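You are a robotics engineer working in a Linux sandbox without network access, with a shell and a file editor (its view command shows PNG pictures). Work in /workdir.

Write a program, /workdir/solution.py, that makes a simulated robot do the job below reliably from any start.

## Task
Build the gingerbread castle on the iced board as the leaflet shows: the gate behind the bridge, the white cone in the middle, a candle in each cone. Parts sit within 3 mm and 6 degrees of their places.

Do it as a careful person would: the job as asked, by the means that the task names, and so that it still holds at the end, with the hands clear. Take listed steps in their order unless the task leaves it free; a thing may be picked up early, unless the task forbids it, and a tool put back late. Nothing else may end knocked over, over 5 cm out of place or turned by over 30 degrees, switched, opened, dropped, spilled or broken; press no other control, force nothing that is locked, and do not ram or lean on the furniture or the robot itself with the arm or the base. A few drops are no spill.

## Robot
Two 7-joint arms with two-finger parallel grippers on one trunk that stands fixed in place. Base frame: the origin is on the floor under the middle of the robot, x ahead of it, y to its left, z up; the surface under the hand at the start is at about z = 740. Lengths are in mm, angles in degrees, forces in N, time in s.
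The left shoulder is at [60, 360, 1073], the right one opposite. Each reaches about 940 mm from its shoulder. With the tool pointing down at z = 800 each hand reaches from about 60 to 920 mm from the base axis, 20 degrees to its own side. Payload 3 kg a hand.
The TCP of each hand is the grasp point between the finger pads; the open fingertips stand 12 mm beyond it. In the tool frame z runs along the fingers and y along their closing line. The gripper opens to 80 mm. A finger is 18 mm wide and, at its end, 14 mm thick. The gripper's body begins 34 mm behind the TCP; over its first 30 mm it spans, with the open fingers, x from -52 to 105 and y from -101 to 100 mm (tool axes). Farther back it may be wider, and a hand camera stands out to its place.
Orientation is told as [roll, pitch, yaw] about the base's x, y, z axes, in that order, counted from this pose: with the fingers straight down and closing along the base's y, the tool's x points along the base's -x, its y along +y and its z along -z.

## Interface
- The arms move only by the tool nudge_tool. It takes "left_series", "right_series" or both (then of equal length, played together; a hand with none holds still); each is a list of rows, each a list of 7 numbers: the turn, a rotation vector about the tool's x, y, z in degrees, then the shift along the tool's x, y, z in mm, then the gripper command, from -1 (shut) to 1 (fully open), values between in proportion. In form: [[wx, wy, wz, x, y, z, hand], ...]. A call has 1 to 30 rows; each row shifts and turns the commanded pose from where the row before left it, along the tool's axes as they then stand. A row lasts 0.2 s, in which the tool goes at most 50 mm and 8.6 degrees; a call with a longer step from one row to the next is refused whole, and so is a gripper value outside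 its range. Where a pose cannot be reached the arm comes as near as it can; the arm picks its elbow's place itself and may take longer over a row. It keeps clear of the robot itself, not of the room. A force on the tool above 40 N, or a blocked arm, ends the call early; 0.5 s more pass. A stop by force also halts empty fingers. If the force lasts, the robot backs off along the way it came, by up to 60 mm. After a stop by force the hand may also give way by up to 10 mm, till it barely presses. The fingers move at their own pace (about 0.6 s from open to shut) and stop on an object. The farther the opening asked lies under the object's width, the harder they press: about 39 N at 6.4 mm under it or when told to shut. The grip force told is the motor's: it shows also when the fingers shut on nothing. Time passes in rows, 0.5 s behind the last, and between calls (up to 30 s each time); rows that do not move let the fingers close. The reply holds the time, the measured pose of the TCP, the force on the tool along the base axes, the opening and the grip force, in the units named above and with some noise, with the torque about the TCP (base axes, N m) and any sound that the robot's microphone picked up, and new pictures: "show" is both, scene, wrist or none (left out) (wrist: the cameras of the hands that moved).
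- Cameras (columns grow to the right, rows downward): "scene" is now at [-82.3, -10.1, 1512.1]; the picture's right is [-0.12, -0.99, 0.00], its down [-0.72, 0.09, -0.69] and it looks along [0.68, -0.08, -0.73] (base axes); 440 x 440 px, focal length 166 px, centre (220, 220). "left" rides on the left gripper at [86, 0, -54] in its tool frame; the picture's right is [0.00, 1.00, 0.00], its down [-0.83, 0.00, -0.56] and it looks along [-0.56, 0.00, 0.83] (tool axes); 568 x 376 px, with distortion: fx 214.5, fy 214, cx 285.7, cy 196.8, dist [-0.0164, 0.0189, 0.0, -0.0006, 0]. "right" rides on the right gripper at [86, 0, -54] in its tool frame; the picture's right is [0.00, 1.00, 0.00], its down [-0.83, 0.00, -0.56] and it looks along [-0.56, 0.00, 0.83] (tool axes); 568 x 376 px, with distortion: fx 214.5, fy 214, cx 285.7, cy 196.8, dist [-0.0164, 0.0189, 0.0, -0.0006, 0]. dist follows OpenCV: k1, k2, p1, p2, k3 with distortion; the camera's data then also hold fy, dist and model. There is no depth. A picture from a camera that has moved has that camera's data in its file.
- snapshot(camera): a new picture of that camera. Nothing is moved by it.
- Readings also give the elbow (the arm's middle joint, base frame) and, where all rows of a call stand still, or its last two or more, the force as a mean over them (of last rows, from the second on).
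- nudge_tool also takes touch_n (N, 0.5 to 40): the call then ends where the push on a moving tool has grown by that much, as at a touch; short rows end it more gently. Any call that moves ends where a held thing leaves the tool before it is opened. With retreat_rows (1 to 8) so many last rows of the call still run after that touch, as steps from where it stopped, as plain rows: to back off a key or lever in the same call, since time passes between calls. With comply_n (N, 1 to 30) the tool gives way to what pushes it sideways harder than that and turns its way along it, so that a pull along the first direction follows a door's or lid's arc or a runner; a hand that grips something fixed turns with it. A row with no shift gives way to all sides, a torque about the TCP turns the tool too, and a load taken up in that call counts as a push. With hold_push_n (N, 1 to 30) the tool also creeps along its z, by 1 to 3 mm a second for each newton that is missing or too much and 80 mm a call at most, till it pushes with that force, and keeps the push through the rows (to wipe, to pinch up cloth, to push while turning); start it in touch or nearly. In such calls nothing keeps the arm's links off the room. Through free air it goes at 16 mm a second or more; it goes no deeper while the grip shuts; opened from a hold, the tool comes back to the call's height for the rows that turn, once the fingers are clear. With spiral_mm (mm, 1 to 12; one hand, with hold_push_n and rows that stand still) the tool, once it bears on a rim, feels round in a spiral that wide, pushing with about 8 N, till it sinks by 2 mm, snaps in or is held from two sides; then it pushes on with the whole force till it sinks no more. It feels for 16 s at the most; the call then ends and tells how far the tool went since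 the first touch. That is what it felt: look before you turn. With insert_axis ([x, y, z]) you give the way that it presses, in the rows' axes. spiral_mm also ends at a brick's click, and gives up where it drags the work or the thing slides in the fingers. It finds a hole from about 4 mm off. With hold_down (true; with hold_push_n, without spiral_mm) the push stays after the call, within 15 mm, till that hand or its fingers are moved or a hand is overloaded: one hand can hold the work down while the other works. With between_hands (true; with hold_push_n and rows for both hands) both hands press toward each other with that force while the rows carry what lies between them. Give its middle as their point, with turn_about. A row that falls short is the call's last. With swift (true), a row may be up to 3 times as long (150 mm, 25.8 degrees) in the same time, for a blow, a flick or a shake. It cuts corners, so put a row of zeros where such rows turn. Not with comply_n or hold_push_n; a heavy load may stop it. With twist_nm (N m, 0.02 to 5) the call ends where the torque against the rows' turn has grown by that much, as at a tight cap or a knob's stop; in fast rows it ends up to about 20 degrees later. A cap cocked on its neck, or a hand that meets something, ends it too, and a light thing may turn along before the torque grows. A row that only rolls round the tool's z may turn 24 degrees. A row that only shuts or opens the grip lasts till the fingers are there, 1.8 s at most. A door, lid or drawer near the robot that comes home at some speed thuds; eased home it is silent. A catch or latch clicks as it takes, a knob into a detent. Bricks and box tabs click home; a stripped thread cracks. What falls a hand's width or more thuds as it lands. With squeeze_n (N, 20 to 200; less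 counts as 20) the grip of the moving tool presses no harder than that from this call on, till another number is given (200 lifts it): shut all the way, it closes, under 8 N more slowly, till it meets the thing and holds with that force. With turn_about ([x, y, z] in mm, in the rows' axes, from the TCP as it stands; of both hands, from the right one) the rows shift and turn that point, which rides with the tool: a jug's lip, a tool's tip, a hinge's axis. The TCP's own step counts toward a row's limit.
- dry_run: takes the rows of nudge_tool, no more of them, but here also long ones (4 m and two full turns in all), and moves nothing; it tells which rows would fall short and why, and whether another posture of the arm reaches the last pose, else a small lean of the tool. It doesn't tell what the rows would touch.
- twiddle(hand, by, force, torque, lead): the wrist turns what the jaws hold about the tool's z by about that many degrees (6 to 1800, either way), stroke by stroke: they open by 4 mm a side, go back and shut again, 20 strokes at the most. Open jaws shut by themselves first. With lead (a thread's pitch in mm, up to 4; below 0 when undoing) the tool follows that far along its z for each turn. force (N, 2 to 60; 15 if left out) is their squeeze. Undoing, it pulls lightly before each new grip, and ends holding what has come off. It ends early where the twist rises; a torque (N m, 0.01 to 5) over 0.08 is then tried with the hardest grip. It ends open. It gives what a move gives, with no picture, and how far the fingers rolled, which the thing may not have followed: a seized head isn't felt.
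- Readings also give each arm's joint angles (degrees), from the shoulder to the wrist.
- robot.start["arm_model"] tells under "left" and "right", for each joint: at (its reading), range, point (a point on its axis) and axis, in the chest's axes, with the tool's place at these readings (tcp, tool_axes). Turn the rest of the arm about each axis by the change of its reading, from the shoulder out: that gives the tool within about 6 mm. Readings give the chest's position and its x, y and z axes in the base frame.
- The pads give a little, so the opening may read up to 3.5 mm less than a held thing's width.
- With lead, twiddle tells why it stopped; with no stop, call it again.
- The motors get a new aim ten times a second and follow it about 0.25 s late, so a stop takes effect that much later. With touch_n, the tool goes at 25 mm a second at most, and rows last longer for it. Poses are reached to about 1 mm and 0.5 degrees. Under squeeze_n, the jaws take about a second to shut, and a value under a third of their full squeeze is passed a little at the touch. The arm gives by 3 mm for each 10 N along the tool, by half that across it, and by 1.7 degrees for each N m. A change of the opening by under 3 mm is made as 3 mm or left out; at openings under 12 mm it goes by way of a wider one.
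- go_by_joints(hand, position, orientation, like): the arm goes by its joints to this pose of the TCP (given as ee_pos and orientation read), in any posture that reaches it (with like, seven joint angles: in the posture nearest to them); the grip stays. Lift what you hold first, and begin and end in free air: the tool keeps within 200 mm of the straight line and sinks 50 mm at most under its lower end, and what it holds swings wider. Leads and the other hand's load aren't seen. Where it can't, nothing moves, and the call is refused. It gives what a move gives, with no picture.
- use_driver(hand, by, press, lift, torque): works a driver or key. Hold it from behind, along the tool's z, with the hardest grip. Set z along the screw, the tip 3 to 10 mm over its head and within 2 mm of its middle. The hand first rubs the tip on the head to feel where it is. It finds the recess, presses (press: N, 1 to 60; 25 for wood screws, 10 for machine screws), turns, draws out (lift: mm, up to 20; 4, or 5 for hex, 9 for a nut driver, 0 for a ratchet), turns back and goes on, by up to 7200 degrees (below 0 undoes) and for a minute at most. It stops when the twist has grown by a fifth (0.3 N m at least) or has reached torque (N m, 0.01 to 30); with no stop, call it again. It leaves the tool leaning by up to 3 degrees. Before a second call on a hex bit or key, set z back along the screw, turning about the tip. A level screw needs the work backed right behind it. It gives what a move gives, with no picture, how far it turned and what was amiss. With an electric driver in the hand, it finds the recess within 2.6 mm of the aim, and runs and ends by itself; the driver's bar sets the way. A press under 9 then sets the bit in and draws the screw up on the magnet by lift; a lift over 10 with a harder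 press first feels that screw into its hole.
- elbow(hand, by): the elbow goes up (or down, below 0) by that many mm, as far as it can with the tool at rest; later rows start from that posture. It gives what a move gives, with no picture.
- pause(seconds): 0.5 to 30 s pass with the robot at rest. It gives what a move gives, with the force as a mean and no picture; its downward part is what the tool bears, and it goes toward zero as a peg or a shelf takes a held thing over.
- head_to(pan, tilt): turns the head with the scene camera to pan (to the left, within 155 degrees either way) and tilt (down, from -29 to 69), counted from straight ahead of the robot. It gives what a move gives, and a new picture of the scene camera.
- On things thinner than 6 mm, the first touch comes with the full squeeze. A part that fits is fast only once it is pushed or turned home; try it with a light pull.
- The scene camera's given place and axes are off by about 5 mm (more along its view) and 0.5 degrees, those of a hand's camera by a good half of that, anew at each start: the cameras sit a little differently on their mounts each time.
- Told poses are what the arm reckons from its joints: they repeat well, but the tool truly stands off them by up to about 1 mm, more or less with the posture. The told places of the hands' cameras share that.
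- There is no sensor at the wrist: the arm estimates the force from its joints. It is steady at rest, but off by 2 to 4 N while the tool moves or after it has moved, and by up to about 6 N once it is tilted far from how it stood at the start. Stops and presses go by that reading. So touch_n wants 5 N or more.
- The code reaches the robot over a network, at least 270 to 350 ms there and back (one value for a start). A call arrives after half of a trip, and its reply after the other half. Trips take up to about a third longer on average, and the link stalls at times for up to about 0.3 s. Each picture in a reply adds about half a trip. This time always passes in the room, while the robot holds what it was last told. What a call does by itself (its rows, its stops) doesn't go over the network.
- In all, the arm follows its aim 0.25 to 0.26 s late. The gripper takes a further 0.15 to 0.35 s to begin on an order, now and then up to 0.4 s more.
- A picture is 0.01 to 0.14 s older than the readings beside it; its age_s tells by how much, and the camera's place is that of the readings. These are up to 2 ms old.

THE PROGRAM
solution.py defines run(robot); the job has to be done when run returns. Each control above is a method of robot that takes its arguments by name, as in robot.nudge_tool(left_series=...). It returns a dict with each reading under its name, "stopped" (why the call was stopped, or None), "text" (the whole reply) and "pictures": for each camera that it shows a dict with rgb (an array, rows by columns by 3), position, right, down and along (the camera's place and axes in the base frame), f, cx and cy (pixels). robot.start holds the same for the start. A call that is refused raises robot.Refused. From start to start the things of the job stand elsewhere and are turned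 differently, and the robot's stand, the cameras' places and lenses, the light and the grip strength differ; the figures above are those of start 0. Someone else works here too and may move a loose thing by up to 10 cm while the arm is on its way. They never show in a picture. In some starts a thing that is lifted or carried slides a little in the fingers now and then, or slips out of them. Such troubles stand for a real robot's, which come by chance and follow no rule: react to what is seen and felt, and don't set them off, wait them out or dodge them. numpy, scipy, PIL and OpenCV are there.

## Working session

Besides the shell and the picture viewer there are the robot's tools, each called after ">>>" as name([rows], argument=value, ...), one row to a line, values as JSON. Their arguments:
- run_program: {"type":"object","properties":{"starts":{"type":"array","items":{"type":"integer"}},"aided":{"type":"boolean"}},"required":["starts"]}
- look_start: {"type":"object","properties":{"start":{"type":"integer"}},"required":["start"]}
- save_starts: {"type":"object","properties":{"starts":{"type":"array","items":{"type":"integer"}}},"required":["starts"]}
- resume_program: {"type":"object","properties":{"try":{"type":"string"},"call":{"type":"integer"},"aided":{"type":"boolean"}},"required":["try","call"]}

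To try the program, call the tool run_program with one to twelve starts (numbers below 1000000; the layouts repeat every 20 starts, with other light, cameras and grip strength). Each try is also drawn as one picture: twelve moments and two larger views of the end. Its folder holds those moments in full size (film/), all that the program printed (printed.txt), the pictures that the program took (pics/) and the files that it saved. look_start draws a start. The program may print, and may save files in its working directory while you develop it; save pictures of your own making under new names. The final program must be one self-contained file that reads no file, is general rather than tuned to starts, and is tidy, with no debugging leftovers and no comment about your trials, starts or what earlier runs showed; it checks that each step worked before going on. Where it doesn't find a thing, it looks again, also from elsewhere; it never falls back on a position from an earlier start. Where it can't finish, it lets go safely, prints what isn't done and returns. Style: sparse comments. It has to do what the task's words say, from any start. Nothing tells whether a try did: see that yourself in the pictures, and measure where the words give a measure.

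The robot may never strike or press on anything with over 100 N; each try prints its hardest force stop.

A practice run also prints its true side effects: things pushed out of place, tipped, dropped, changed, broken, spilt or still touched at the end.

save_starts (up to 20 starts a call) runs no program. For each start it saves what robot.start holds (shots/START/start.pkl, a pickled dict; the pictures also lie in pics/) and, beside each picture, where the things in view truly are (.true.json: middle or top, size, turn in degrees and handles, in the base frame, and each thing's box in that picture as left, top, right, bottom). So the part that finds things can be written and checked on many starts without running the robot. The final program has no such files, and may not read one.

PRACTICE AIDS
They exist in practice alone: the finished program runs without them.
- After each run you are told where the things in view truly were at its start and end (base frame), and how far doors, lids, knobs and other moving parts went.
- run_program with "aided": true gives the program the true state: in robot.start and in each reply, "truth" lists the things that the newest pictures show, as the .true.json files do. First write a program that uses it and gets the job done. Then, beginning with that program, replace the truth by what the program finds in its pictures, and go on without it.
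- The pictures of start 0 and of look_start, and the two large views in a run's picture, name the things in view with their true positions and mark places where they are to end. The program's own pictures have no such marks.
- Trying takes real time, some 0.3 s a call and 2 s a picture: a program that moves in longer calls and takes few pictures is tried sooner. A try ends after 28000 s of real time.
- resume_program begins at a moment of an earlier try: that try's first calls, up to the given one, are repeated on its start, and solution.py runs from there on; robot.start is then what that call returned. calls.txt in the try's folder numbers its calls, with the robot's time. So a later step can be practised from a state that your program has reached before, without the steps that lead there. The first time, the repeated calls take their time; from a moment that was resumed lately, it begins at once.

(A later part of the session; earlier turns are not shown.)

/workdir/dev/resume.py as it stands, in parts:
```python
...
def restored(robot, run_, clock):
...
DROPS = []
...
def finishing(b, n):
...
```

```bash
cd /workdir; for r in 143 144 145; do echo $r; grep -n -B1 "^PLAN.*candle" runs/018_start$r/log.txt | head -4 | cut -c1-160; ls runs/018_start$r/s | tail -6 | tr '\n' ' '; grep -c TROUBLE runs/018_start$r/log.txt; done; sed -n 1,5p runs/018_start143/calls.txt | cut -c1-200; cat src/20_shapes.py | sed -n 100,190p
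```

```text
143
340-      fit board [ 0.3 -0.5 -0.9  0.  -0.  -0.1] q0.57 n3601 sd [0.1 0.1 0.1 0.1 0.1 0. ] 
341:PLAN 18 candle right direct cost 0.0 grasp 0 [-0. 45.] [ 0.  69.6] short 0.0 0.9s
--
362-      fit board [ 0.1  0.2 -0.7  0.   0.   0. ] q0.54 n1196 sd [0.1 0.2 0.2 0.1 0.1 0.1] 
00749.8.pkl 00807.4.pkl 00854.0.pkl 00893.6.pkl 00933.6.pkl 00973.2.pkl 0
144
340-      fit board [ 0.2 -0.5  0.5 -0.1 -0.   0. ] q0.54 n3785 sd [0.1 0.1 0.1 0.  0.1 0. ] 
341:PLAN 17 candle right direct cost 0.0 grasp 0 [-0. 45.] [ 0.1 66.9] short 0.0 0.7s
--
362-      fit board [-0.1 -0.2  0.4 -0.1 -0.   0. ] q0.59 n1239 sd [0.2 0.1 0.2 0.1 0.1 0.1] 
00808.5.pkl 00854.6.pkl 00894.8.pkl 00935.8.pkl 00979.0.pkl 01039.5.pkl 1
145
337-      fit board [-0.5 -0.1  0.4  0.  -0.  -0.3] q0.56 n3807 sd [0.1 0.1 0.1 0.  0.1 0. ] 
338:PLAN 18 candle right direct cost 0.0 grasp 0 [-0. 45.] [ 0. 66.] short 0.0 0.8s
--
359-      fit board [ 0.2 -0.2  0.2  0.  -0.   0. ] q0.49 n987 sd [0.1 0.1 0.2 0.1 0.1 0.1] 
00774.5.pkl 00835.7.pkl 00884.1.pkl 00925.1.pkl 00966.5.pkl 01009.4.pkl 0
1 3.2 s nudge_tool
2 5.4 s nudge_tool
3 6.4 s nudge_tool
4 9.7 s nudge_tool
5 10.7 s nudge_tool
        return hidden


def rim(w, d, at, radius, side):
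    """The border of a patch with round corners, for the icing inside it (side 1) or round it (side -1)."""
    arcs = np.radians(np.arange(0, 360, 90)[:, None] + np.linspace(0, 90, 4))
    centres = oblong(w - 2 * radius, d - 2 * radius)
    points = (centres[:, None] + radius * np.stack([np.cos(arcs), np.sin(arcs)], -1)).reshape(-1, 2)
    points = np.c_[points, np.zeros(len(points))] + at
    edges = [(p, unit(b - a), UP, side * np.cross(unit(b - a), UP))
             for a, b in zip(points, np.roll(points, -1, 0)) if np.linalg.norm(b - a) > 2
             for p in along(a, b, 3 if side < 0 else 8)]
    return "icing", np.array(edges)


def pad_shape(opening):
    """The borders of the dark finger pads in the tool frame."""
    edges = []
    for s in (1, -1):
        for a, b, face, out in (((9, 9.5, -3), (9, 9.5, 8), (1, 0, 0), (0, 1, 0)),
                                ((9, 1, 9.7), (9, 8, 9.7), (1, 0, 0), (0, 0, 1))):
            a, b = (np.array([a, b]) + (0, opening / 2, 0)) * (1, s, 1)
            edges += [(p, unit(b - a), face, np.multiply(out, (1, s, 1))) for p in along(a, b, 0.7)]
    return Shape([], [("pad", np.array(edges))])


def tower_shape(w, h):
    body = Solid("crust", [(z, oblong(w - less, w - less, 1)) for z, less in ((0, 1.2), (0.9, 0), (h - 1.3, 0), (h, 2.6))])
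    return Shape([body, turned("white", [(h, 10.5), (h + 6, 10.5), (h + 8, 8.4)])])


def panel_shape(colour, half, foot, top, centres):
    """A panel with arches of that colour painted on both faces."""
    solids = [block("crust", 99, 5.8, 0, 57.8, step=2)]
    solids += [block("crust", 9.8, 5.8, 57.8, 65.8, (x, 0, 0), 2) for x in (-33, -11, 11, 33)]
    arch = np.vstack([[(half, foot)], circle(half, 12)[:7] + (0, top - half), [(-half, foot)]])
    edges = []
    for x, side in itertools.product(centres, (1, -1)):
        points = np.insert(arch + (x, 0), 1, 2.9 * side, axis=1)
        edges += [(p, unit(b - a), (0, side, 0), np.cross((0, -1, 0), unit(a - b)))
                  for a, b in zip(points, points[1:]) for p in along(a, b, 1.5)]
    return Shape(solids, [(colour, np.array(edges))])


def cone_shape(band):
    return Shape([turned("wafer", [(12.7, 15.3), (49.2, 6.9)]), turned(band, [(0, 16.1), (12.7, 16.1)])])


@functools.lru_cache(None)
def hand_shape(opening, whole=True):
    """The hand in the tool frame: the whole of it, or the part that its camera sees."""
    solids = [block("", 38, 202, -100, -36, step=7)]
    if whole:
        solids += [block("", 64, 64, -200, -95, step=9), block("", 26, 42, -83, -43, (-40, 0, 0), 5),
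                   Solid("", [(-85, oblong(4, 28) + (93, 0)), (-66, oblong(38, 28) + (93, 0)),
                              (-48, oblong(4, 28) + (92, 0))], step=5),
                   Solid("", [(-100, oblong(4, 14) + (30, 0)), (-89, oblong(30, 14) + (38, 0)),
                              (-70, oblong(4, 14) + (82, 0))], step=6)]
    for s in (1, -1):
        def section(w, inner, outer):
            return oblong(w, outer - inner) + (0, s * (opening + inner + outer) / 2)
        solids += [Solid("", [(-9, section(18, 0, 14)), (9.5, section(18, 0, 12))]),
                   Solid("", [(-24, section(20, 14, 26)), (-8, section(18, 7, 14))]),
                   Solid("", [(-36, section(21, 11, 27)), (-23, section(20, 13, 26))])]
    return Shape(solids)


# The castle's frame lies on the icing over the middle pocket; the bridge is on its -y side.
SPAN = 62.0
POCKET_DEPTH = 6.0
BRIDGE_AT = np.array([0.0, -91.0, 0.0])
CORNERS = [np.array([x * SPAN, y * SPAN, 0]) for x, y in ((-1, -1), (1, -1), (1, 1), (-1, 1))]
POCKETS = [(37.7, 37.7, c) for c in CORNERS] + [(49.7, 49.7, np.zeros(3)), (32, 46, BRIDGE_AT)]
MOATS = [(75.6, 21, np.array([x, -95.3, 0])) for x in (-54.4, 54.4)]
BOARD_MIDDLE = np.array([0.0, -21.9, 0.0])
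BOARD = Shape([block("", 199.6, 235.4, -POCKET_DEPTH, 0, BOARD_MIDDLE, 6)],
              [rim(199.6, 235.4, BOARD_MIDDLE, 8, 1)]
              + [rim(*p, 1, -1) for p in POCKETS] + [rim(*m, 6, -1) for m in MOATS])
TRAY_SIZE = np.array([322.0, 270.0])
RIMS = Shape([block("", 6, 270, 0, 13, (x, 0, 0), 8) for x in (-158, 158)]
             + [block("", 322, 6, 0, 13, (0, y, 0), 8) for y in (-132, 132)])
SHAPES = {
    "keep": tower_shape(48, 105),
    "tower": tower_shape(35.9, 85),
    "wall": panel_shape("window", 6.5, 20, 42.5, (-20, 20)),
    "gate": panel_shape("dark", 12.6, 8, 41, (0,)),
    "pink cone": cone_shape("pink"),
    "white cone": cone_shape("white"),
    "bridge": Shape([Solid("dark", [(0, oblong(29.8, 44)), (11, oblong(29.8, 44)), (16.1, oblong(28.2, 41.5))], step=2)]),
    "candle": Shape([turned("blue", [(0, 2.95), (53.2, 2.95), (56, 2)], 12, 1.5)]),
}
```

```bash
cd /workdir && for r in 143:807.4 144:808.5 145:835.7; do awk -v t=${r#*:} '$2>t-3 && $2<t+3' runs/018_start${r%:*}/calls.txt; echo; done
cat > dev/r2.py <<'EOF'
def run(robot):
    t = robot.start['clock']
    run_, clock = min((('018_start143', 807.4), ('018_start144', 808.5), ('018_start145', 835.7)), key=lambda x: abs(x[1] - t))
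    b = restored(robot, run_, clock)
    DROPS.extend([("candle", 60, 0, (0, 0, 0)), ("candle", 100, 3, (4, 3, 0)), ("candle", 40, 0, (-5, 0, 0))])
    finishing(b, 0)
EOF
cat src/[0-9]*.py dev/hook.py dev/resume.py dev/r2.py > solution.py
```

```text
386 806.4 s nudge_tool
387 807.4 s nudge_tool

383 807.4 s nudge_tool
384 808.5 s nudge_tool

387 834.6 s nudge_tool
388 835.7 s nudge_tool
```

>>> resume_program(try="018_start143", call=387, aided=true)

```text
start 143: the program ran to its end; ended at 1243 s after 207 calls; force stops 0; side effects: none; picture: runs/022_start143/film.png
truly, at the start (base frame, mm): iced cake board middle [612.0, -91.0, 749.0], turned -170.0 degrees; big gingerbread tower middle [678.0, 227.0, 800.0], turned -87.0 degrees; grooved gingerbread tower middle [674.0, 316.0, 790.0], turned -87.0 degrees; grooved gingerbread tower middle [682.0, 137.0, 790.0], turned -87.0 degrees; grooved gingerbread tower middle [594.0, 313.0, 790.0], turned 3.0 degrees; grooved gingerbread tower middle [602.0, 133.0, 790.0], turned 93.0 degrees; gingerbread gate panel middle [626.0, -425.0, 777.0], turned -98.0 degrees; gingerbread window panel middle [684.0, -433.0, 777.0], turned -98.0 degrees; gingerbread window panel middle [569.0, -417.0, 777.0], turned -98.0 degrees; gingerbread window panel middle [511.0, -409.0, 777.0], turned -98.0 degrees; pink wafer cone middle [517.0, 309.0, 769.0], turned -87.0 degrees; birthday candle middle [457.0, -321.0, 772.0], turned -98.0 degrees; pink wafer cone middle [525.0, 129.0, 769.0], turned -87.0 degrees; birthday candle middle [452.0, -361.0, 772.0], turned -98.0 degrees; pink wafer cone middle [444.0, 306.0, 769.0], turned -87.0 degrees; birthday candle middle [446.0, -400.0, 772.0], turned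 -98.0 degrees
truly, at the end (base frame, mm): iced cake board middle [612.0, -91.0, 749.0], turned -170.0 degrees; big gingerbread tower middle [615.0, -112.0, 808.0], turned -80.0 degrees; grooved gingerbread tower middle [666.0, -41.0, 798.0], turned -171.0 degrees; grooved gingerbread tower middle [544.0, -62.0, 798.0], turned -80.0 degrees; grooved gingerbread tower middle [565.0, -184.0, 798.0], turned 10.0 degrees; grooved gingerbread tower middle [687.0, -163.0, 798.0], turned 99.0 degrees; gingerbread gate panel middle [606.0, -51.0, 791.0], turned -170.0 degrees; gingerbread window panel middle [554.0, -123.0, 791.0], turned -80.0 degrees; gingerbread window panel middle [626.0, -174.0, 791.0], turned -171.0 degrees; gingerbread window panel middle [676.0, -101.0, 791.0], turned -80.0 degrees; pink wafer cone middle [565.0, -184.0, 862.0], turned -63.0 degrees; birthday candle middle [565.0, -183.0, 901.0], turned -74.0 degrees; pink wafer cone middle [686.0, -162.0, 862.0], turned -106.0 degrees; birthday candle middle [615.0, -112.0, 921.0], turned 44.0 degrees; pink wafer cone middle [545.0, -62.0, 862.0], turned -34.0 degrees; birthday candle middle [687.0, -162.0, 901.0], turned -92.0 degrees
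Setback: the candle has slipped out of the hand.
Setback: the candle has slipped out of the hand.
Setback: the candle has slipped out of the hand.
Setback: the candle is not where it was.
Setback: the candle is not seen in the hand.
The castle is built.
calls [183, 50] clock 1242.4
```

```bash
cd /workdir && grep -v "^      fit board" runs/022_start143/log.txt | cut -c1-170 | head -150
```

```text
PLAN 18 candle right direct cost 0.0 grasp 0 [-0. 45.] [ 0.  69.6] short 0.0 0.4s
  look 1 right [ 449.8 -360.8  831.9] [ 0.2  0.  45. ] open 23.9 t=815 elb [ 169. -362. 1381.]
      fit candle [ 0.1 -0.3  0.   0.   0.  -0. ] q0.54 n81 sd [0.5 0.1 0.5 0.  0.  0. ] T(d[ 1.7 -0.1 -0. ] yaw-98 tilt0)
      fit candle [ 0.6 -0.3  0.  -0.   0.  -0. ] q0.55 n81 sd [1.2 0.2 0.6 0.  0.  0. ] T(d[ 1.3 -0.5 -0. ] yaw-98 tilt0)
    feel False err [-0.1  0.2 -0. ] [ 0.1 -0.2 -0.1] F [0.6, 1.5, 0.5]
  look 2 right [ 450.2 -360.8  777.1] [-0.1 -0.2 45. ] open 23.9 t=820 elb [ 228. -366. 1353.]
      fit candle [-0.  -0.3  0.   0.  -0.   0. ] q0.54 n80 sd [0.5 0.1 0.5 0.  0.  0. ] T(d[ 1.6  0.1 -0. ] yaw-98 tilt0)
      fit candle [-0.5 -0.3 -0.   0.  -0.   0. ] q0.54 n80 sd [1.8 0.1 0.5 0.  0.  0. ] T(d[ 1.9  0.5 -0. ] yaw-98 tilt0)
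DROP candle [ 451.2 -360.   837.2]
TROUBLE the candle has slipped out of the hand call 14
    SLIP call 14 [ 451.1 -360.1  886.9] [-0.1 -0.2 45. ] t=832 None []
  look 3 right [ 371.9 -359.8  956.2] [0.  1.3 0.1] open 79.9 t=837 elb [ -37. -332. 1384.]
  look 4 right [ 447.  -367.4  960.4] [-0.5 20.1 60. ] open 79.9 t=841 elb [  76. -347. 1399.]
  look 5 right [ 430.1 -322.4  955.4] [ -0.3  10.2 -60.2] open 79.9 t=847 elb [  44. -333. 1398.]
  search 1.1s [('candle', 450, -360, 743, 0, 0)] unsure []
PLAN 18 candle right direct cost 0.0 grasp 0 [-0. 45.] [ 0.  69.6] short 0.0 0.4s
  look 6 right [ 450.7 -360.4  832.2] [-0.1 -0.3 45.1] open 23.9 t=856 elb [ 169. -365. 1381.]
      fit candle [ 0.  -0.1  0.  -0.   0.  -0. ] q0.53 n81 sd [0.5 0.1 0.5 0.  0.  0. ] T(d[ 1.4  0.2 -0. ] yaw-109 tilt0)
      fit candle [ 0.2 -0.1  0.  -0.   0.  -0. ] q0.52 n82 sd [1.4 0.2 0.6 0.  0.  0. ] T(d[ 1.3  0.1 -0. ] yaw-109 tilt0)
    feel False err [-0.  -0.1 -0.4] [ 0.1 -0.3 -0.1] F [0.4, 1.2, 0.9]
  look 7 right [ 450.5 -360.2  776.7] [-0.1 -0.3 45.1] open 23.9 t=860 elb [ 228. -373. 1353.]
      fit candle [-0.  -0.2 -0.   0.  -0.   0. ] q0.55 n80 sd [0.5 0.1 0.5 0.  0.  0. ] T(d[1.3 0.4 0. ] yaw-109 tilt0)
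      fit candle [-0.8 -0.2  0.   0.  -0.   0. ] q0.53 n80 sd [1.7 0.1 0.5 0.  0.  0. ] T(d[ 1.8  0.9 -0. ] yaw-109 tilt0)
DROP candle [ 454.9 -358.1  877.1]
TROUBLE the candle has slipped out of the hand call 33
    SLIP call 33 [ 454.7 -357.4  927. ] [ 0.1  2.9 45.1] t=874 None []
  look 8 right [ 375.4 -357.9  955.4] [-0.3  1.   0.2] open 79.7 t=879 elb [ -33. -318. 1383.]
  look 9 right [ 450.9 -364.6  959.3] [ 0.3 20.1 60.2] open 79.7 t=883 elb [  81. -342. 1398.]
  look 10 right [ 432.5 -320.9  956.3] [  0.4   9.9 -59.1] open 79.7 t=890 elb [  44. -349. 1399.]
  search 1.0s [('candle', 433, -478, 743, 0, 0)] unsure []
PLAN 18 candle right direct cost 3.0 grasp 2 [-10.  45.] [-10.   54.6] short 0.0 0.4s
  look 11 right [ 456.1 -321.   831.8] [  0.  -10.   44.6] open 23.8 t=899 elb [ 173. -343. 1379.]
      fit candle [-0.   0.4  0.  -0.  -0.   0. ] q0.55 n80 sd [0.5 0.1 0.5 0.  0.  0. ] T(d[ 1.3  0.7 -0. ] yaw-98 tilt0)
      fit candle [0.1 0.4 0.  0.  0.  0. ] q0.56 n80 sd [1.6 0.2 0.6 0.  0.  0. ] T(d[ 1.3  0.6 -0. ] yaw-98 tilt0)
    feel False err [-0.3 -0.3  0.7] [-0.  -0.  -0.1] F [-0.2, 0.8, 0.1]
  look 12 right [ 455.2 -320.9  777.7] [  0.  -10.   45.2] open 23.8 t=904 elb [ 238. -352. 1347.]
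      fit candle [-0.  -0.1  0.   0.   0.   0. ] q0.55 n80 sd [0.5 0.1 0.4 0.  0.  0. ] T(d[ 1.2  0.8 -0. ] yaw-98 tilt0)
      fit candle [-0.1 -0.1  0.   0.   0.   0. ] q0.55 n80 sd [2.  0.1 0.5 0.  0.  0. ] T(d[ 1.3  0.9 -0.1] yaw-98 tilt0)
DROP candle [ 450.8 -320.9  817.4]
TROUBLE the candle has slipped out of the hand call 53
    SLIP call 53 [ 450.  -320.6  867.1] [  0.  -10.   45.1] t=917 None []
  look 13 right [ 371.3 -328.9  956.6] [-0.1  1.2  5.9] open 79.9 t=922 elb [ -40. -327. 1382.]
  look 14 right [ 446.8 -327.1  959.4] [-0.2 19.6 65.6] open 79.9 t=926 elb [  75. -340. 1399.]
  look 15 right [ 426.1 -285.9  955.3] [ -0.2  10.2 -54.3] open 79.9 t=934 elb [  45. -349. 1399.]
  search 0.9s [('candle', 451, -320, 744, 0, 0)] unsure []
PLAN 18 candle right direct cost 3.0 grasp 2 [-10.  45.] [-10.   54.6] short 0.0 0.4s
  look 16 right [ 444.8 -400.9  832.5] [ 0.  -9.7 44.6] open 23.9 t=943 elb [ 167. -364. 1382.]
      fit candle [ 0.   0.5  0.  -0.   0.   0. ] q0.57 n80 sd [0.5 0.1 0.5 0.  0.  0. ] T(d[ 1.3  0.  -0. ] yaw-98 tilt0)
      fit candle [0.4 0.6 0.  0.  0.  0. ] q0.58 n80 sd [1.6 0.1 0.6 0.  0.  0. ] T(d[ 1.1 -0.3 -0. ] yaw-98 tilt0)
    feel False err [-0.1 -0.5  0.4] [-0.   0.3 -0.1] F [0.4, 0.6, 0.7]
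  look 17 right [ 444.7 -400.7  777.3] [ 0.  -9.7 45.1] open 23.9 t=948 elb [ 231. -384. 1350.]
      fit candle [-0.  -0.1  0.   0.  -0.   0. ] q0.55 n80 sd [0.5 0.1 0.5 0.  0.  0. ] T(d[ 1.2  0.1 -0.1] yaw-98 tilt0)
      fit candle [-0.4 -0.1  0.   0.  -0.   0. ] q0.55 n80 sd [2.  0.1 0.6 0.  0.  0. ] T(d[ 1.5  0.4 -0.1] yaw-98 tilt0)
  look 18 right [ 685.8 -163.2  975. ] [-0.1 -9.7 54.6] open 5.9 t=959 elb [ 247. -330. 1339.]
      fit candle [ 0.2  0.1  0.1  0.1  0.  -0. ] q0.73 n44 sd [0.4 0.2 0.4 0.2 0.6 0.5] T(d[ 0.9 -0.3  0.1] yaw-92 tilt0)
      fit pink cone [ 0.7  0.7  0.  -0.   0.   0. ] q0.56 n128 sd [0.2 0.2 0.3 0.  0.  0. ] T(d[ 0.4 -0.2  1.3] yaw-106 tilt0)
    feel False err [ 0.5 -0.2 -0.2] [ 0.1 -0.  -0. ] F [0.8, 1.7, 0.9]
  look 19 right [ 685.9 -162.5  931.3] [-0.1 -9.7 54.6] open 5.9 t=964 elb [ 264. -328. 1326.]
      fit candle [ 0.1  0.1  0.1  0.1  0.  -0. ] q0.76 n44 sd [0.5 0.1 0.4 0.2 0.6 0.5] T(d[ 0.8  0.  -0.2] yaw-92 tilt0)
      fit pink cone [ 0.5  0.5  0.   0.  -0.  -0. ] q0.60 n132 sd [0.3 0.2 0.3 0.  0.  0. ] T(d[ 0.2 -0.   1.3] yaw-106 tilt0)
    feel False err [0.1 0.  0.4] [ 0.1  0.  -0. ] F [0.4, 1.7, 1.1]
    near err [-0.5  0.  -0.4] [-0.3  0.3  0.1]
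    feel False err [0.4 0.1 2. ] [ 0.2  0.  -0. ] F [-0.3, 0.5, 3.3]
  look 20 right [ 685.9 -162.1  960.6] [  0.1 -10.2  54.5] open 20.0 t=974 elb [ 253. -330. 1335.]
PLAN 17 candle right direct cost 3.0 grasp 1 [10. 45.] [10.  69.6] short 0.0 0.3s
  look 21 right [ 451.7 -320.9  832.4] [-0.2 10.1 45.2] open 23.9 t=982 elb [ 179. -353. 1377.]
      fit candle [ 0.  -0.3  0.   0.   0.  -0. ] q0.58 n78 sd [0.5 0.1 0.5 0.  0.  0. ] T(d[ 0.5 -0.5 16. ] yaw-99 tilt0)
      fit candle [ 1.1 -0.3  0.  -0.   0.  -0. ] q0.60 n78 sd [2.  0.2 0.6 0.  0.  0. ] T(d[-0.2 -1.3 16. ] yaw-99 tilt0)
    stop right stopped in row 13 (right hand): touch [] [-0.7, 1.3, 1.5] t=986 [ 452.1 -319.9  780.5] open 23.9
    feel True err [0.6 0.6 3.5] [0.1 0.1 0.3] F [-0.7, 1.3, 1.5]
    feel False err [ 0.2 -0.2  3.4] [0.2 0.  0.3] F [-0.5, 1.5, 8.1]
  look 22 right [ 451.7 -320.7  780.4] [-0.3 10.  44.7] open 23.9 t=988 elb [ 229. -355. 1352.]
      fit candle [-0.  -0.2  0.   0.  -0.   0. ] q0.55 n80 sd [0.5 0.1 0.5 0.  0.  0. ] T(d[ 0.4 -0.4 16. ] yaw-99 tilt1)
      fit candle [-0.2 -0.2  0.  -0.  -0.   0. ] q0.53 n80 sd [1.7 0.1 0.6 0.  0.  0. ] T(d[ 0.5 -0.3 16. ] yaw-99 tilt1)
  look 23 right [ 564.  -182.9 1001.1] [-0.3 10.  69.7] open 5.9 t=999 elb [ 168. -326. 1379.]
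      fit candle [-0.  0.  0. -0. -0.  0.] q0.25 n38 sd [0.5 0.3 0.4 0.3 0.6 0.5] T(d[ 0.  -1.1 16.3] yaw-75 tilt1)
      fit pink cone [-0.2  0.6  0.  -0.  -0.   0. ] q0.45 n112 sd [0.3 0.4 0.3 0.  0.  0. ] T(d[ 0.7 -0.3  1. ] yaw-63 tilt0)
    feel False err [ 0.1 -0.7  0.2] [-0.3  0.1  0.4] F [-0.1, 0.5, 0.4]
  look 24 right [ 564.3 -184.5  935. ] [ 0.2 10.1 69.2] open 5.9 t=1004 elb [ 200. -324. 1366.]
      fit candle [-0.   0.1  0.  -0.1 -0.   0. ] q0.28 n38 sd [0.5 0.3 0.4 0.3 0.6 0.5] T(d[-0.1 -0.5 16.4] yaw-76 tilt0)
      fit pink cone [-0.1  0.3  0.   0.  -0.   0. ] q0.63 n122 sd [0.2 0.2 0.3 0.  0.  0. ] T(d[ 0.3 -0.2  0.7] yaw-63 tilt0)
    feel False err [-0.2 -0.1  0.1] [ 0.4 -0.  -0.1] F [-0.5, 1.0, 0.6]
    near err [-0.3  0.4  0. ] [-0.1  0.1 -0.1]
    feel False err [ 0.2  0.2 -0.5] [-0.1  0.1 -0.1] F [-0.5, 1.2, 1.3]
  look 25 right [ 565.3 -184.4  960.2] [ 0.2 10.1 69.7] open 20.0 t=1014 elb [ 188. -325. 1371.]
PLAN 15 candle right direct cost 3.0 grasp 2 [-10.  45.] [-10.   54.6] short 0.0 0.2s
  look 26 right [ 439.2 -440.2  832.6] [ -0.2 -10.1  44.9] open 23.9 t=1024 elb [ 166. -376. 1381.]
      fit candle [-0.   0.2 -0.  -0.  -0.  -0. ] q0.55 n80 sd [0.5 0.1 0.5 0.  0.  0. ] T(d[ 0.6 -0.2  0. ] yaw-98 tilt0)
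      fit candle [-0.1  0.2 -0.  -0.  -0.  -0. ] q0.56 n80 sd [1.5 0.1 0.6 0.  0.  0. ] T(d[ 0.6 -0.2  0. ] yaw-98 tilt0)
    feel False err [-0.4 -0.2  0.4] [-0.   0.1 -0.1] F [-0.8, 1.3, 1.1]
  look 27 right [ 438.8 -439.8  777.2] [ 0.1 -9.9 45.1] open 23.9 t=1028 elb [ 228. -394. 1351.]
      fit candle [-0.  -0.3  0.   0.   0.   0. ] q0.52 n80 sd [0.5 0.1 0.5 0.  0.  0. ] T(d[ 0.4 -0.  -0. ] yaw-98 tilt0)
      fit candle [-0.5 -0.3 -0.   0.  -0.   0. ] q0.52 n80 sd [2.  0.1 0.6 0.  0.  0. ] T(d[0.8 0.4 0. ] yaw-98 tilt0)
  look 28 right [665.  -40.  998.3] [ -0.  -10.   54.4] open 5.9 t=1041 elb [ 244. -282. 1331.]
      fit candle [ 0.   0.1  0.   0.   0.  -0. ] q0.74 n44 sd [0.5 0.1 0.4 0.2 0.6 0.5] T(d[ 0.7 -0.4  1.9] yaw-92 tilt0)
      fit pink cone [-0.8 -0.1  0.  -0.   0.  -0. ] q0.57 n123 sd [0.3 0.2 0.3 0.  0.  0. ] T(d[ 0.9 -0.4  1.5] yaw-48 tilt0)
    feel False err [-1.   0.3 -0.5] [-0.2 -0.  -0.3] F [-0.3, 1.6, 1.1]
  look 29 right [664.  -41.7 931. ] [ 0.1 -9.9 54.9] open 5.9 t=1046 elb [ 265. -275. 1313.]
      fit candle [ 0.   0.1  0.   0.  -0.   0. ] q0.73 n44 sd [0.5 0.1 0.4 0.2 0.6 0.5] T(d[0.8 0.3 2.2] yaw-91 tilt0)
      fit pink cone [-0.6 -0.2  0.  -0.   0.  -0. ] q0.56 n131 sd [0.3 0.2 0.3 0.  0.  0. ] T(d[ 0.6 -0.6  1.9] yaw-48 tilt0)
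    feel False err [ 0.3  0.2 -0.1] [0.  0.2 0. ] F [-0.3, 1.1, 0.4]
    near err [0.5 0.4 0.2] [0.1 0.2 0. ]
    feel False err [-0.4 -0.1  1.5] [-0.2 -0.2  0. ] F [-0.8, 1.1, 3.1]
  look 30 right [664.6 -42.1 959.3] [  0.2 -10.1  54.5] open 20.0 t=1057 elb [ 256. -279. 1321.]
PLAN 16 candle right direct cost 3.0 grasp 2 [-10.  15.] [-9.9 69.6] short 0.0 0.2s
  look 31 right [ 433.8 -480.   831.9] [  0.  -10.   14.9] open 23.9 t=1067 elb [ 170. -383. 1380.]
      fit candle [-0.   0.2 -0.  -0.  -0.  -0. ] q0.51 n41 sd [0.5 0.2 0.5 0.  0.  0. ] T(d[-35.3 125.3 -22. ] yaw-91 tilt107)
      fit candle [-0.8  0.2 -0.  -0.  -0.  -0. ] q0.51 n42 sd [1.8 0.2 0.6 0.  0.  0. ] T(d[-34.5 125.5 -22. ] yaw-91 tilt107)
    feel False err [-0.4  0.9  0.5] [0.  0.  0.1] F [0.2, 1.0, 1.3]
  look 32 right [ 433.7 -478.7  777.5] [  0.  -10.   14.9] open 23.9 t=1071 elb [ 230. -413. 1347.]
      fit candle [-0.  -0.1 -0.   0.  -0.  -0. ] q0.51 n42 sd [0.5 0.1 0.5 0.  0.  0. ] T(d[-35.3 125.4 -22. ] yaw-91 tilt107)
      fit candle [-0.2 -0.1 -0.   0.  -0.  -0. ] q0.52 n42 sd [2.7 0.1 0.6 0.  0.  0. ] T(d[-35.2 125.5 -21.9] yaw-91 tilt107)
  look 33 right [541.8 -61.5 997.9] [  0.2 -10.1  69.6] open 5.9 t=1082 elb [ 157. -311. 1381.]
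      fit candle [0. 0. 0. 0. 0. 0.] q0.86 n46 sd [0.4 0.1 0.3 0.2 0.6 0.5] T(d[123.1  19.1 -91.4] yaw-92 tilt0)
      fit pink cone [ 0.   0.7  0.  -0.  -0.   0. ] q0.60 n123 sd [0.3 0.2 0.3 0.  0.  0. ] T(d[ 1.1 -0.3  1.3] yaw-34 tilt0)
    feel False err [-0.4 -0.2 -0.2] [ 0.3 -0.1 -0. ] F [-0.2, 1.5, 0.1]
  look 34 right [543.4 -62.3 931.7] [ -0.2 -10.1  69.7] open 5.9 t=1087 elb [ 192. -302. 1366.]
      fit candle [0. 0. 0. 0. 0. 0.] q0.85 n46 sd [0.4 0.1 0.3 0.2 0.6 0.5] T(d[121.4  19.9 -25.2] yaw-92 tilt0)
      fit pink cone [-0.2  0.7  0.  -0.   0.   0. ] q0.63 n130 sd [0.3 0.2 0.3 0.  0.  0. ] T(d[ 1.1 -0.3  0.9] yaw-34 tilt0)
    feel False err [0.5 0.1 0.4] [-0.1  0.5  0.1] F [0.2, 1.4, 0.1]
    near err [ 0.6 -0.  -0.4] [-0.2  0.1  0. ]
    feel False err [-0.3  0.3  1.4] [ 0.2 -0.1 -0.5] F [0.2, 0.4, 2.9]
  look 35 right [543.3 -62.7 961. ] [ -0.2 -10.1  70.2] open 20.0 t=1097 elb [ 176. -307. 1374.]
PLAN 19 candle right direct cost 3.0 grasp 1 [10. 30.] [10.  84.7] short 0.0 0.1s
  look 36 right [ 432.5 -477.5  832.6] [ 0.1 10.1 29.9] open 23.9 t=1108 elb [ 172. -390. 1378.]
      fit candle [0. 0. 0. 0. 0. 0.] q0.00 n78 sd [0.5 0.5 0.5 0.  0.  0. ] T(d[-34.5 124.5 -22. ] yaw-91 tilt107)
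      fit candle [0. 0. 0. 0. 0. 0.] q0.00 n78 sd [3.  3.  0.6 0.  0.  0. ] T(d[-34.5 124.5 -22. ] yaw-91 tilt107)
TROUBLE the candle is not where it was call 153
  look 37 right [ 357.7 -454.9  956.5] [  0.3   1.3 -17.7] open 79.9 t=1113 elb [ -32. -330. 1385.]
  look 38 right [ 427.5 -483.3  959.7] [-0.1 20.1 42.4] open 79.9 t=1117 elb [  79. -365. 1399.]
  look 39 right [ 424.8 -437.4  955.3] [  0.    9.9 -77.5] open 79.9 t=1123 elb [  47. -351. 1399.]
  search 1.3s [('candle', 424, -355, 758, -4, 105)] unsure []
PLAN 19 candle right RAISE True g4 [-27.7  28.1  22.8 108.7] cost 65.3 grasp 0 [ 15.3 176.1] [-35.  55.] short 0.0 4.5s
  look 40 right [ 418.5 -355.4  793.8] [  0.   15.3 176.2] open 23.9 t=1144 elb [ 222. -403. 1353.]
      fit candle [-0.1  0.4 -0.  -0.  -0.  -0.3] q0.77 n81 sd [0.4 0.1 0.5 0.  0.  0.4] T(d[ 1.7  0.3 -1. ] yaw-91 tilt107)
      fit candle [-0.6  0.5 -0.  -0.  -0.  -0.5] q0.81 n81 sd [0.6 0.1 0.6 0.  0.  0.4] T(d[ 1.2  0.4 -1. ] yaw-91 tilt107)
    feel False err [-0.3  0.6 -0.2] [0.2 0.  0. ] F [-0.4, 0.7, 1.1]
  look 41 right [ 417.4 -355.4  770.4] [ -0.1  15.3 175.8] open 23.9 t=1148 elb [ 240. -418. 1339.]
      fit candle [-0.1 -0.2 -0.1  0.  -0.   0.1] q0.77 n82 sd [0.4 0.1 0.5 0.  0.  0.4] T(d[ 1.6  0.2 -1. ] yaw-91 tilt107)
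      fit candle [-0.5 -0.2 -0.  -0.  -0.  -0. ] q0.78 n82 sd [0.7 0.1 0.6 0.  0.  0.4] T(d[ 1.1  0.2 -1. ] yaw-91 tilt107)
    stop right stopped in row 8 (right hand): touch [] [-1.7, 0.6, 2.5] t=1150 [ 417.6 -355.8  764.6] open 23.9
    feel True err [ 0.2 -0.4  2.2] [-0.1  0.   0. ] F [-1.7, 0.6, 2.5]
  look 42 right [ 454.1  -23.2 1006.5] [ -0.1 -35.   55.2] open 4.9 t=1167 elb [  85. -322. 1396.]
TROUBLE the candle is not seen in the hand call 177
  look 43 right [ 454.1  -23.2 1006.5] [ -0.1 -35.   55.2] open 4.9 t=1171 elb [  85. -322. 1396.]
    SLID candle [ 0.1  0.  -0.4 -0.   1.9  0. ]
      fit candle [-0.  0.  0. -0.  0. -0.] q0.48 n6 sd [0.4 0.4 0.4 0.4 0.5 0.5] T(d[ 0.4 -0.3  0.7] yaw139 tilt57)
  look 44 left [ 503.6   48.6 1053. ] [-28.9  29.7  22.3] open 23.9 t=1176 elb [ 135.  326. 1389.]
      fit candle [-0.   0.5  0.  -0.  -0.   0. ] q0.60 n80 sd [0.5 0.1 0.5 0.  0.  0. ] T(d[-0.4  0.4  0.9] yaw139 tilt57)
      fit candle [ 0.3  0.5  0.   0.   0.  -0. ] q0.60 n80 sd [1.8 0.1 0.6 0.  0.  0. ] T(d[-0.5  0.3  1.1] yaw139 tilt57)
```

View /workdir/runs/022_start143/film.png

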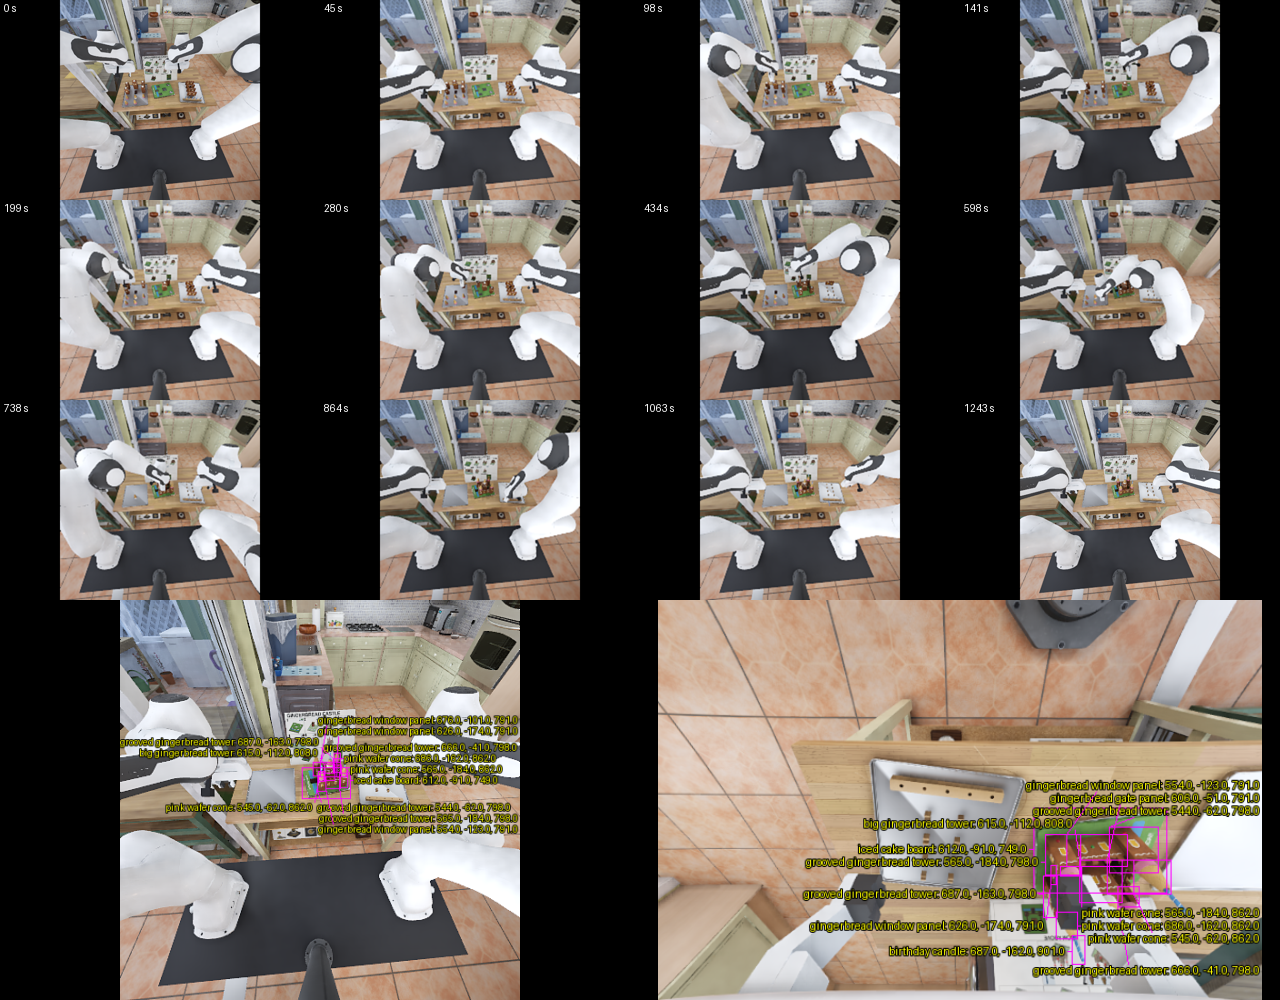

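```bash
cd /workdir && grep -v "^      fit board" runs/022_start143/log.txt | cut -c1-170 | sed -n 151,180p; sed -n 1,100p src/20_shapes.py; cat src/40_fit.py
```

```text
    feel False err [-0.4 -0.4  0.5] [-0.1  0.3 -0. ] F [-0.5, 1.3, 3.5]
  look 45 left [ 613.6 -112.5  997.6] [  0.1 -19.6 -65.6] open 5.9 t=1199 elb [ 225.  217. 1316.]
      fit candle [-0.1  0.1 -0.1 -0.  -0.  -0. ] q0.81 n46 sd [0.5 0.1 0.3 0.2 0.6 0.5] T(d[ 0.1  1.  -0.7] yaw44 tilt0)
      fit white cone [ 0.4 -0.   0.  -0.   0.   0. ] q0.66 n132 sd [0.2 0.2 0.3 0.  0.  0. ] 
    feel False err [ 0.3 -0.6  0.4] [ 0.2 -0.3  0. ] F [-0.8, 0.3, 2.7]
  look 46 left [ 615.5 -113.4  952.3] [ -0.2 -20.  -65.1] open 5.9 t=1204 elb [ 238.  208. 1301.]
      fit candle [-0.1  0.1 -0.1  0.  -0.  -0. ] q0.82 n46 sd [0.5 0.1 0.3 0.2 0.6 0.5] T(d[ 0.2  0.9 -0.4] yaw44 tilt0)
      fit white cone [ 0.3 -0.1  0.   0.   0.   0. ] q0.71 n128 sd [0.3 0.1 0.3 0.  0.  0. ] 
    feel False err [-0.1  0.3 -0.3] [-0.   0.3  0.1] F [-1.0, -0.8, 2.0]
    near err [ 0.1 -0.3 -0. ] [ 0.  -0.2 -0.5]
    feel False err [0.2 0.1 2.1] [-0.   0.2  0.1] F [-1.4, 0.1, 5.6]
  look 47 left [ 614.5 -113.1  980.8] [  0.1 -19.6 -65.1] open 20.0 t=1214 elb [ 228.  211. 1310.]
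  look 48 right [ 556.7 -139.4  983.8] [ 0.   0.  23.9] open 79.6 t=1225 elb [ 164. -320. 1380.]
  look 49 right [ 614.6 -147.8  987.2] [ 0.1  9.8 88.9] open 79.6 t=1229 elb [ 213. -306. 1357.]
  look 50 right [589.1 -90.3 986.2] [  0.    9.9 -41. ] open 79.6 t=1235 elb [ 207. -293. 1357.]

# ---------------------------------------------------------------- shapes

def oblong(w, d, cut=0.0):
    x, y = w / 2, d / 2
    corner = [(x, y - cut), (x - cut, y)] if cut else [(x, y)]
    half = corner + [(-a, b) for a, b in corner[::-1]]
    return np.array(half + [(-a, -b) for a, b in half])


def circle(r, n=28):
    a = np.arange(n) * 2 * np.pi / n
    return r * np.c_[np.cos(a), np.sin(a)]


def along(a, b, step):
    n = max(1, int(round(np.linalg.norm(b - a) / step)))
    return a + ((np.arange(n) + 0.5) / n)[:, None] * (b - a)


class Solid:
    """A convex body through a stack of (height, outline) rings."""

    def __init__(self, colour, rings, at=(0, 0, 0), step=3.0):
        self.colour = colour
        V = np.array([np.c_[o, np.full(len(o), z)] for z, o in rings]) + at
        side = unit(np.cross(np.roll(V, -1, 1)[:-1] - V[:-1], V[1:] - V[:-1]))
        cap = np.broadcast_to(UP, V[:1].shape)
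        faces = np.concatenate([-cap, side, cap])
        self.corners = V.reshape(-1, 3)
        self.normals = np.unique(faces.reshape(-1, 3).round(5), axis=0)
        self.offsets = (self.corners @ self.normals.T).max(0)
        self.middle = self.corners.mean(0)
        self.radius = np.linalg.norm(self.corners - self.middle, axis=1).max()
        edges = []
        for k, i in np.ndindex(V.shape[:2]):
            ends = [(V[k, (i + 1) % V.shape[1]], faces[k, i])]
            if k + 1 < len(V):
                ends.append((V[k + 1, i], side[k, i - 1]))
            for end, other in ends:
                if np.linalg.norm(end - V[k, i]) > 1.4:
                    edges += [(p, unit(end - V[k, i]), faces[k + 1, i], other)
                              for p in along(V[k, i], end, step)]
        self.edges = np.array(edges)
        self.girth = -2 * self.distance(self.middle)
        box = np.random.default_rng(0).uniform(self.corners.min(0), self.corners.max(0), (400, 3))
        self.inner = box[self.distance(box) < -self.girth / 6][:100]

    def distance(self, points):
        return (points @ self.normals.T - self.offsets).max(-1)

    def hides(self, eye, points, grow):
        ray = points - eye
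        length = np.linalg.norm(ray, axis=1)
        to = self.middle - eye
        hidden = to @ to - (ray @ to / length) ** 2 < (self.radius + 2) ** 2
        if not hidden.any():
            return hidden
        rate = ray[hidden] @ self.normals.T
        t = (self.offsets + grow - self.normals @ eye) / np.where(abs(rate) < 1e-9, 1e-9, rate)
        enter = np.where(rate < 0, t, 0).max(1)
        leave = np.where(rate >= 0, t, 9).min(1)
        hidden[hidden] = (enter < leave) & (enter < 1 - 3 / length[hidden])
        return hidden


def block(colour, w, d, z0, z1, at=(0, 0, 0), step=3.0):
    return Solid(colour, [(z0, oblong(w, d)), (z1, oblong(w, d))], at, step)


def turned(colour, profile, n=28, step=2.0):
    return Solid(colour, [(z, circle(r, n)) for z, r in profile], step=step)


class Shape:
    """Solids with their foot at the origin, and outlines painted on upward faces."""

    def __init__(self, solids, painted=()):
        self.solids = solids
        self.edges = np.vstack([s.edges for s in solids] + [e for _, e in painted])
        self.corners = np.vstack([s.corners for s in solids] or [self.edges[:, 0]])
        self.probes = np.vstack([self.edges[:, 0]] + [s.middle for s in solids])
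        self.height = self.corners[:, 2].max()
        self.middle = (self.corners.min(0) + self.corners.max(0)) / 2
        self.radius = np.linalg.norm(self.corners - self.middle, axis=1).max()
        self.colours = np.array([s.colour for s in solids for _ in s.edges] + [c for c, e in painted for _ in e])
        self.painted = np.arange(len(self.edges)) >= sum(len(s.edges) for s in solids)

    def distance(self, pose, points):
        local = apply(inverse(pose), points)
        return np.min([s.distance(local) for s in self.solids], axis=0)

    def hides(self, pose, eye, points, grow):
        back = inverse(pose)
        eye, points = apply(back, eye), apply(back, points)
        hidden = np.zeros(len(points), bool)
        if (unit(points - eye) @ (self.middle - eye) > 0).any():
            for solid in self.solids:
                hidden |= solid.hides(eye, points, grow)
        return hidden


# ---------------------------------------------------------------- fitting shapes to pictures

def outline(view, shape, pose, others):
    """The points of the shape's outline that show in the view, their outward normals and colours."""
    eye = apply(inverse(pose), view.eye)
    at, tangent, first, second = shape.edges.transpose(1, 0, 2)
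    facing = [(unit(eye - at) * n).sum(1) for n in (first, second)]
    index = np.flatnonzero(np.where(shape.painted, facing[0] > 0.25, facing[0] * facing[1] < 0) & (shape.colours != ""))
    out = unit(np.cross(tangent[index], at[index] - eye))
    away = np.where(shape.painted[index, None], second[index], first[index] + second[index])
    out *= np.sign((out * away).sum(1))[:, None]
    points, colour = apply(pose, at[index]), shape.colours[index]
    pixel = np.linalg.norm(points - view.eye, axis=1, keepdims=True) / view.focal[0]
    beside = points + 1.5 * pixel * (out @ pose[:3, :3].T)
    keep = view.sees(points, others, 4) & view.sees(beside, others, 4)
    keep &= ~shape.hides(pose, view.eye, points, -0.3)
    for other, place in [(shape, pose), *others]:
        back = inverse(place)
        for solid in other.solids:
            same = keep & (colour == solid.colour)
            if same.any():
                far = apply(back, 4 * beside[same] - 3 * view.eye)
                keep[same] = ~solid.hides(apply(back, view.eye), far, 0)
    points, index = points[keep], index[keep]
    pixels = view.project(points)
    step = view.project(points + tangent[index] @ pose[:3, :3].T * 0.1) - pixels
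    normals = unit(step[:, ::-1] * (1, -1))
    normals *= np.sign((normals * (view.project(beside[keep]) - pixels)).sum(1))[:, None]
    return points, normals, colour[keep], np.clip(np.linalg.norm(step, axis=1) * 15, 0.05, 1)


def find_edges(view, pixels, normals, colour, reach):
    """Signed distances in pixels to where each point's colour ends, and how clear that edge is."""
    n = int(reach * 2)
    steps = np.arange(-n - 4, n + 5) / 2
    track = pixels[:, None] + normals[:, None] * steps[:, None]
    light, own = lookup(view.light, track), np.zeros(track.shape[:2])
    for c in set(colour):
        own[colour == c] = lookup(view.maps[c], track[colour == c])
    slope = sum(np.linalg.norm(d, axis=2) for d in (light[:, 4:] - light[:, :-4], light[:, 3:-1] - light[:, 1:-3]))
    before, here, after = slope[:, 1:-3], slope[:, 2:-2], slope[:, 3:-1]
    ends = np.clip(np.maximum(own[:, :-8], own[:, 1:-7]) - np.minimum(own[:, 8:], own[:, 7:-1]), 0, 1)
    contrast = here / np.sqrt(light[:, 4:-4].mean(2) + 0.005)
    clear = ends * ramp(contrast, 0.08, 0.55) * (here >= before) * (here > after)
    clear *= view.inside(track[:, :-8], 1) & view.inside(track[:, 8:], 1)
    rows, best = np.arange(len(pixels)), (clear * (1 - 0.6 * (steps[4:-4] / (reach + 1)) ** 2)).argmax(1)
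    a, b, c = before[rows, best], here[rows, best], after[rows, best]
    return steps[4:-4][best] + np.clip((c - a) / (4 * (2 * b - a - c) + 1e-6), -0.3, 0.3), clear[rows, best]


def motion_rates(points, gradient, about):
    """How an edge moves in the picture with each part of a twist in the frame about."""
    local = gradient @ about[:3, :3]
    return np.c_[local, np.radians(np.cross(apply(inverse(about), points), local))]


def measure(view, shape, pose, others, reach):
    """For the outline's points: pixels per mm of shift, gap to the edge, its weight, the outline's share."""
    points, normals, colour, share = outline(view, shape, pose, others)
    pixels = view.project(points)
    gap, clear = find_edges(view, pixels, normals, colour, reach)
    gradient = np.stack([((view.project(points + e) - pixels) * normals).sum(1) * 10 for e in np.eye(3) / 10], 1)
    return points, gradient, gap, clear * share, share


class Fit:
    """The motion that lays the outlines of bodies, pairs of shape and pose, on the edges in the views.

    sigma tells how far they may be off, along and round the axes of about (or of the first body).
    With lens_sigma, a twist common to the views' cameras is found too, also from the finger pads.
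    """

    def __init__(self, views, bodies, sigma, others, reaches, about=None, lens_sigma=None):
        about = bodies[0][1] if about is None else about
        prior = np.diag(1 / np.square([*sigma, *(lens_sigma or [1e-3] * 6)]))
        cameras, x, moved = [v.pose for v in views], np.zeros(12), bodies
        for reach in reaches:
            rows = []
            for view in views:
                for k, body in enumerate(moved):
                    around = [*view.hand, *others, *moved[:k], *moved[k + 1:]]
                    points, gradient, *rest = measure(view, *body, around, reach)
                    rows.append((np.c_[motion_rates(points, gradient, about @ twist(x[:6])),
                                       -motion_rates(points, gradient, view.pose)], *rest))
                if lens_sigma and reach < reaches[0]:
                    points, gradient, *rest = measure(view, pad_shape(view.opening), view.tool, [], 1.5 * reach)
                    rows.append((np.c_[np.zeros((len(points), 6)), -motion_rates(points, gradient, view.pose)], *rest))
            rates, gaps, weights, shares = map(np.concatenate, zip(*rows))
            step = np.zeros(12)
            for scale in np.geomspace(reach, max(0.4, reach / 6), 6):
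                w = weights / (1 + ((gaps - rates @ step) / scale) ** 2) ** 2
                grip = rates.T @ (rates * w[:, None]) + prior
                step = np.linalg.solve(grip, rates.T @ (w * gaps) - prior @ x)
            x += step
            moved = [(shape, about @ twist(x[:6]) @ inverse(about) @ pose) for shape, pose in bodies]
            if lens_sigma:
                for view, camera in zip(views, cameras):
                    view.pose = camera @ twist(x[6:])
        near = np.exp(-(gaps - rates @ step) ** 2 / 1.5) * np.minimum(shares, 2.5 * weights)
        self.pose, self.shift, self.lens = moved[0][1], x[:6], twist(x[6:])
        self.doubt = np.sqrt(np.diag(np.linalg.inv(grip)))[:6]
        self.extent, self.support = shares.sum(), near.sum()
        self.share = self.support / (self.extent + 3)
        self.plain = self.share > 0.36 and self.support > 25
```

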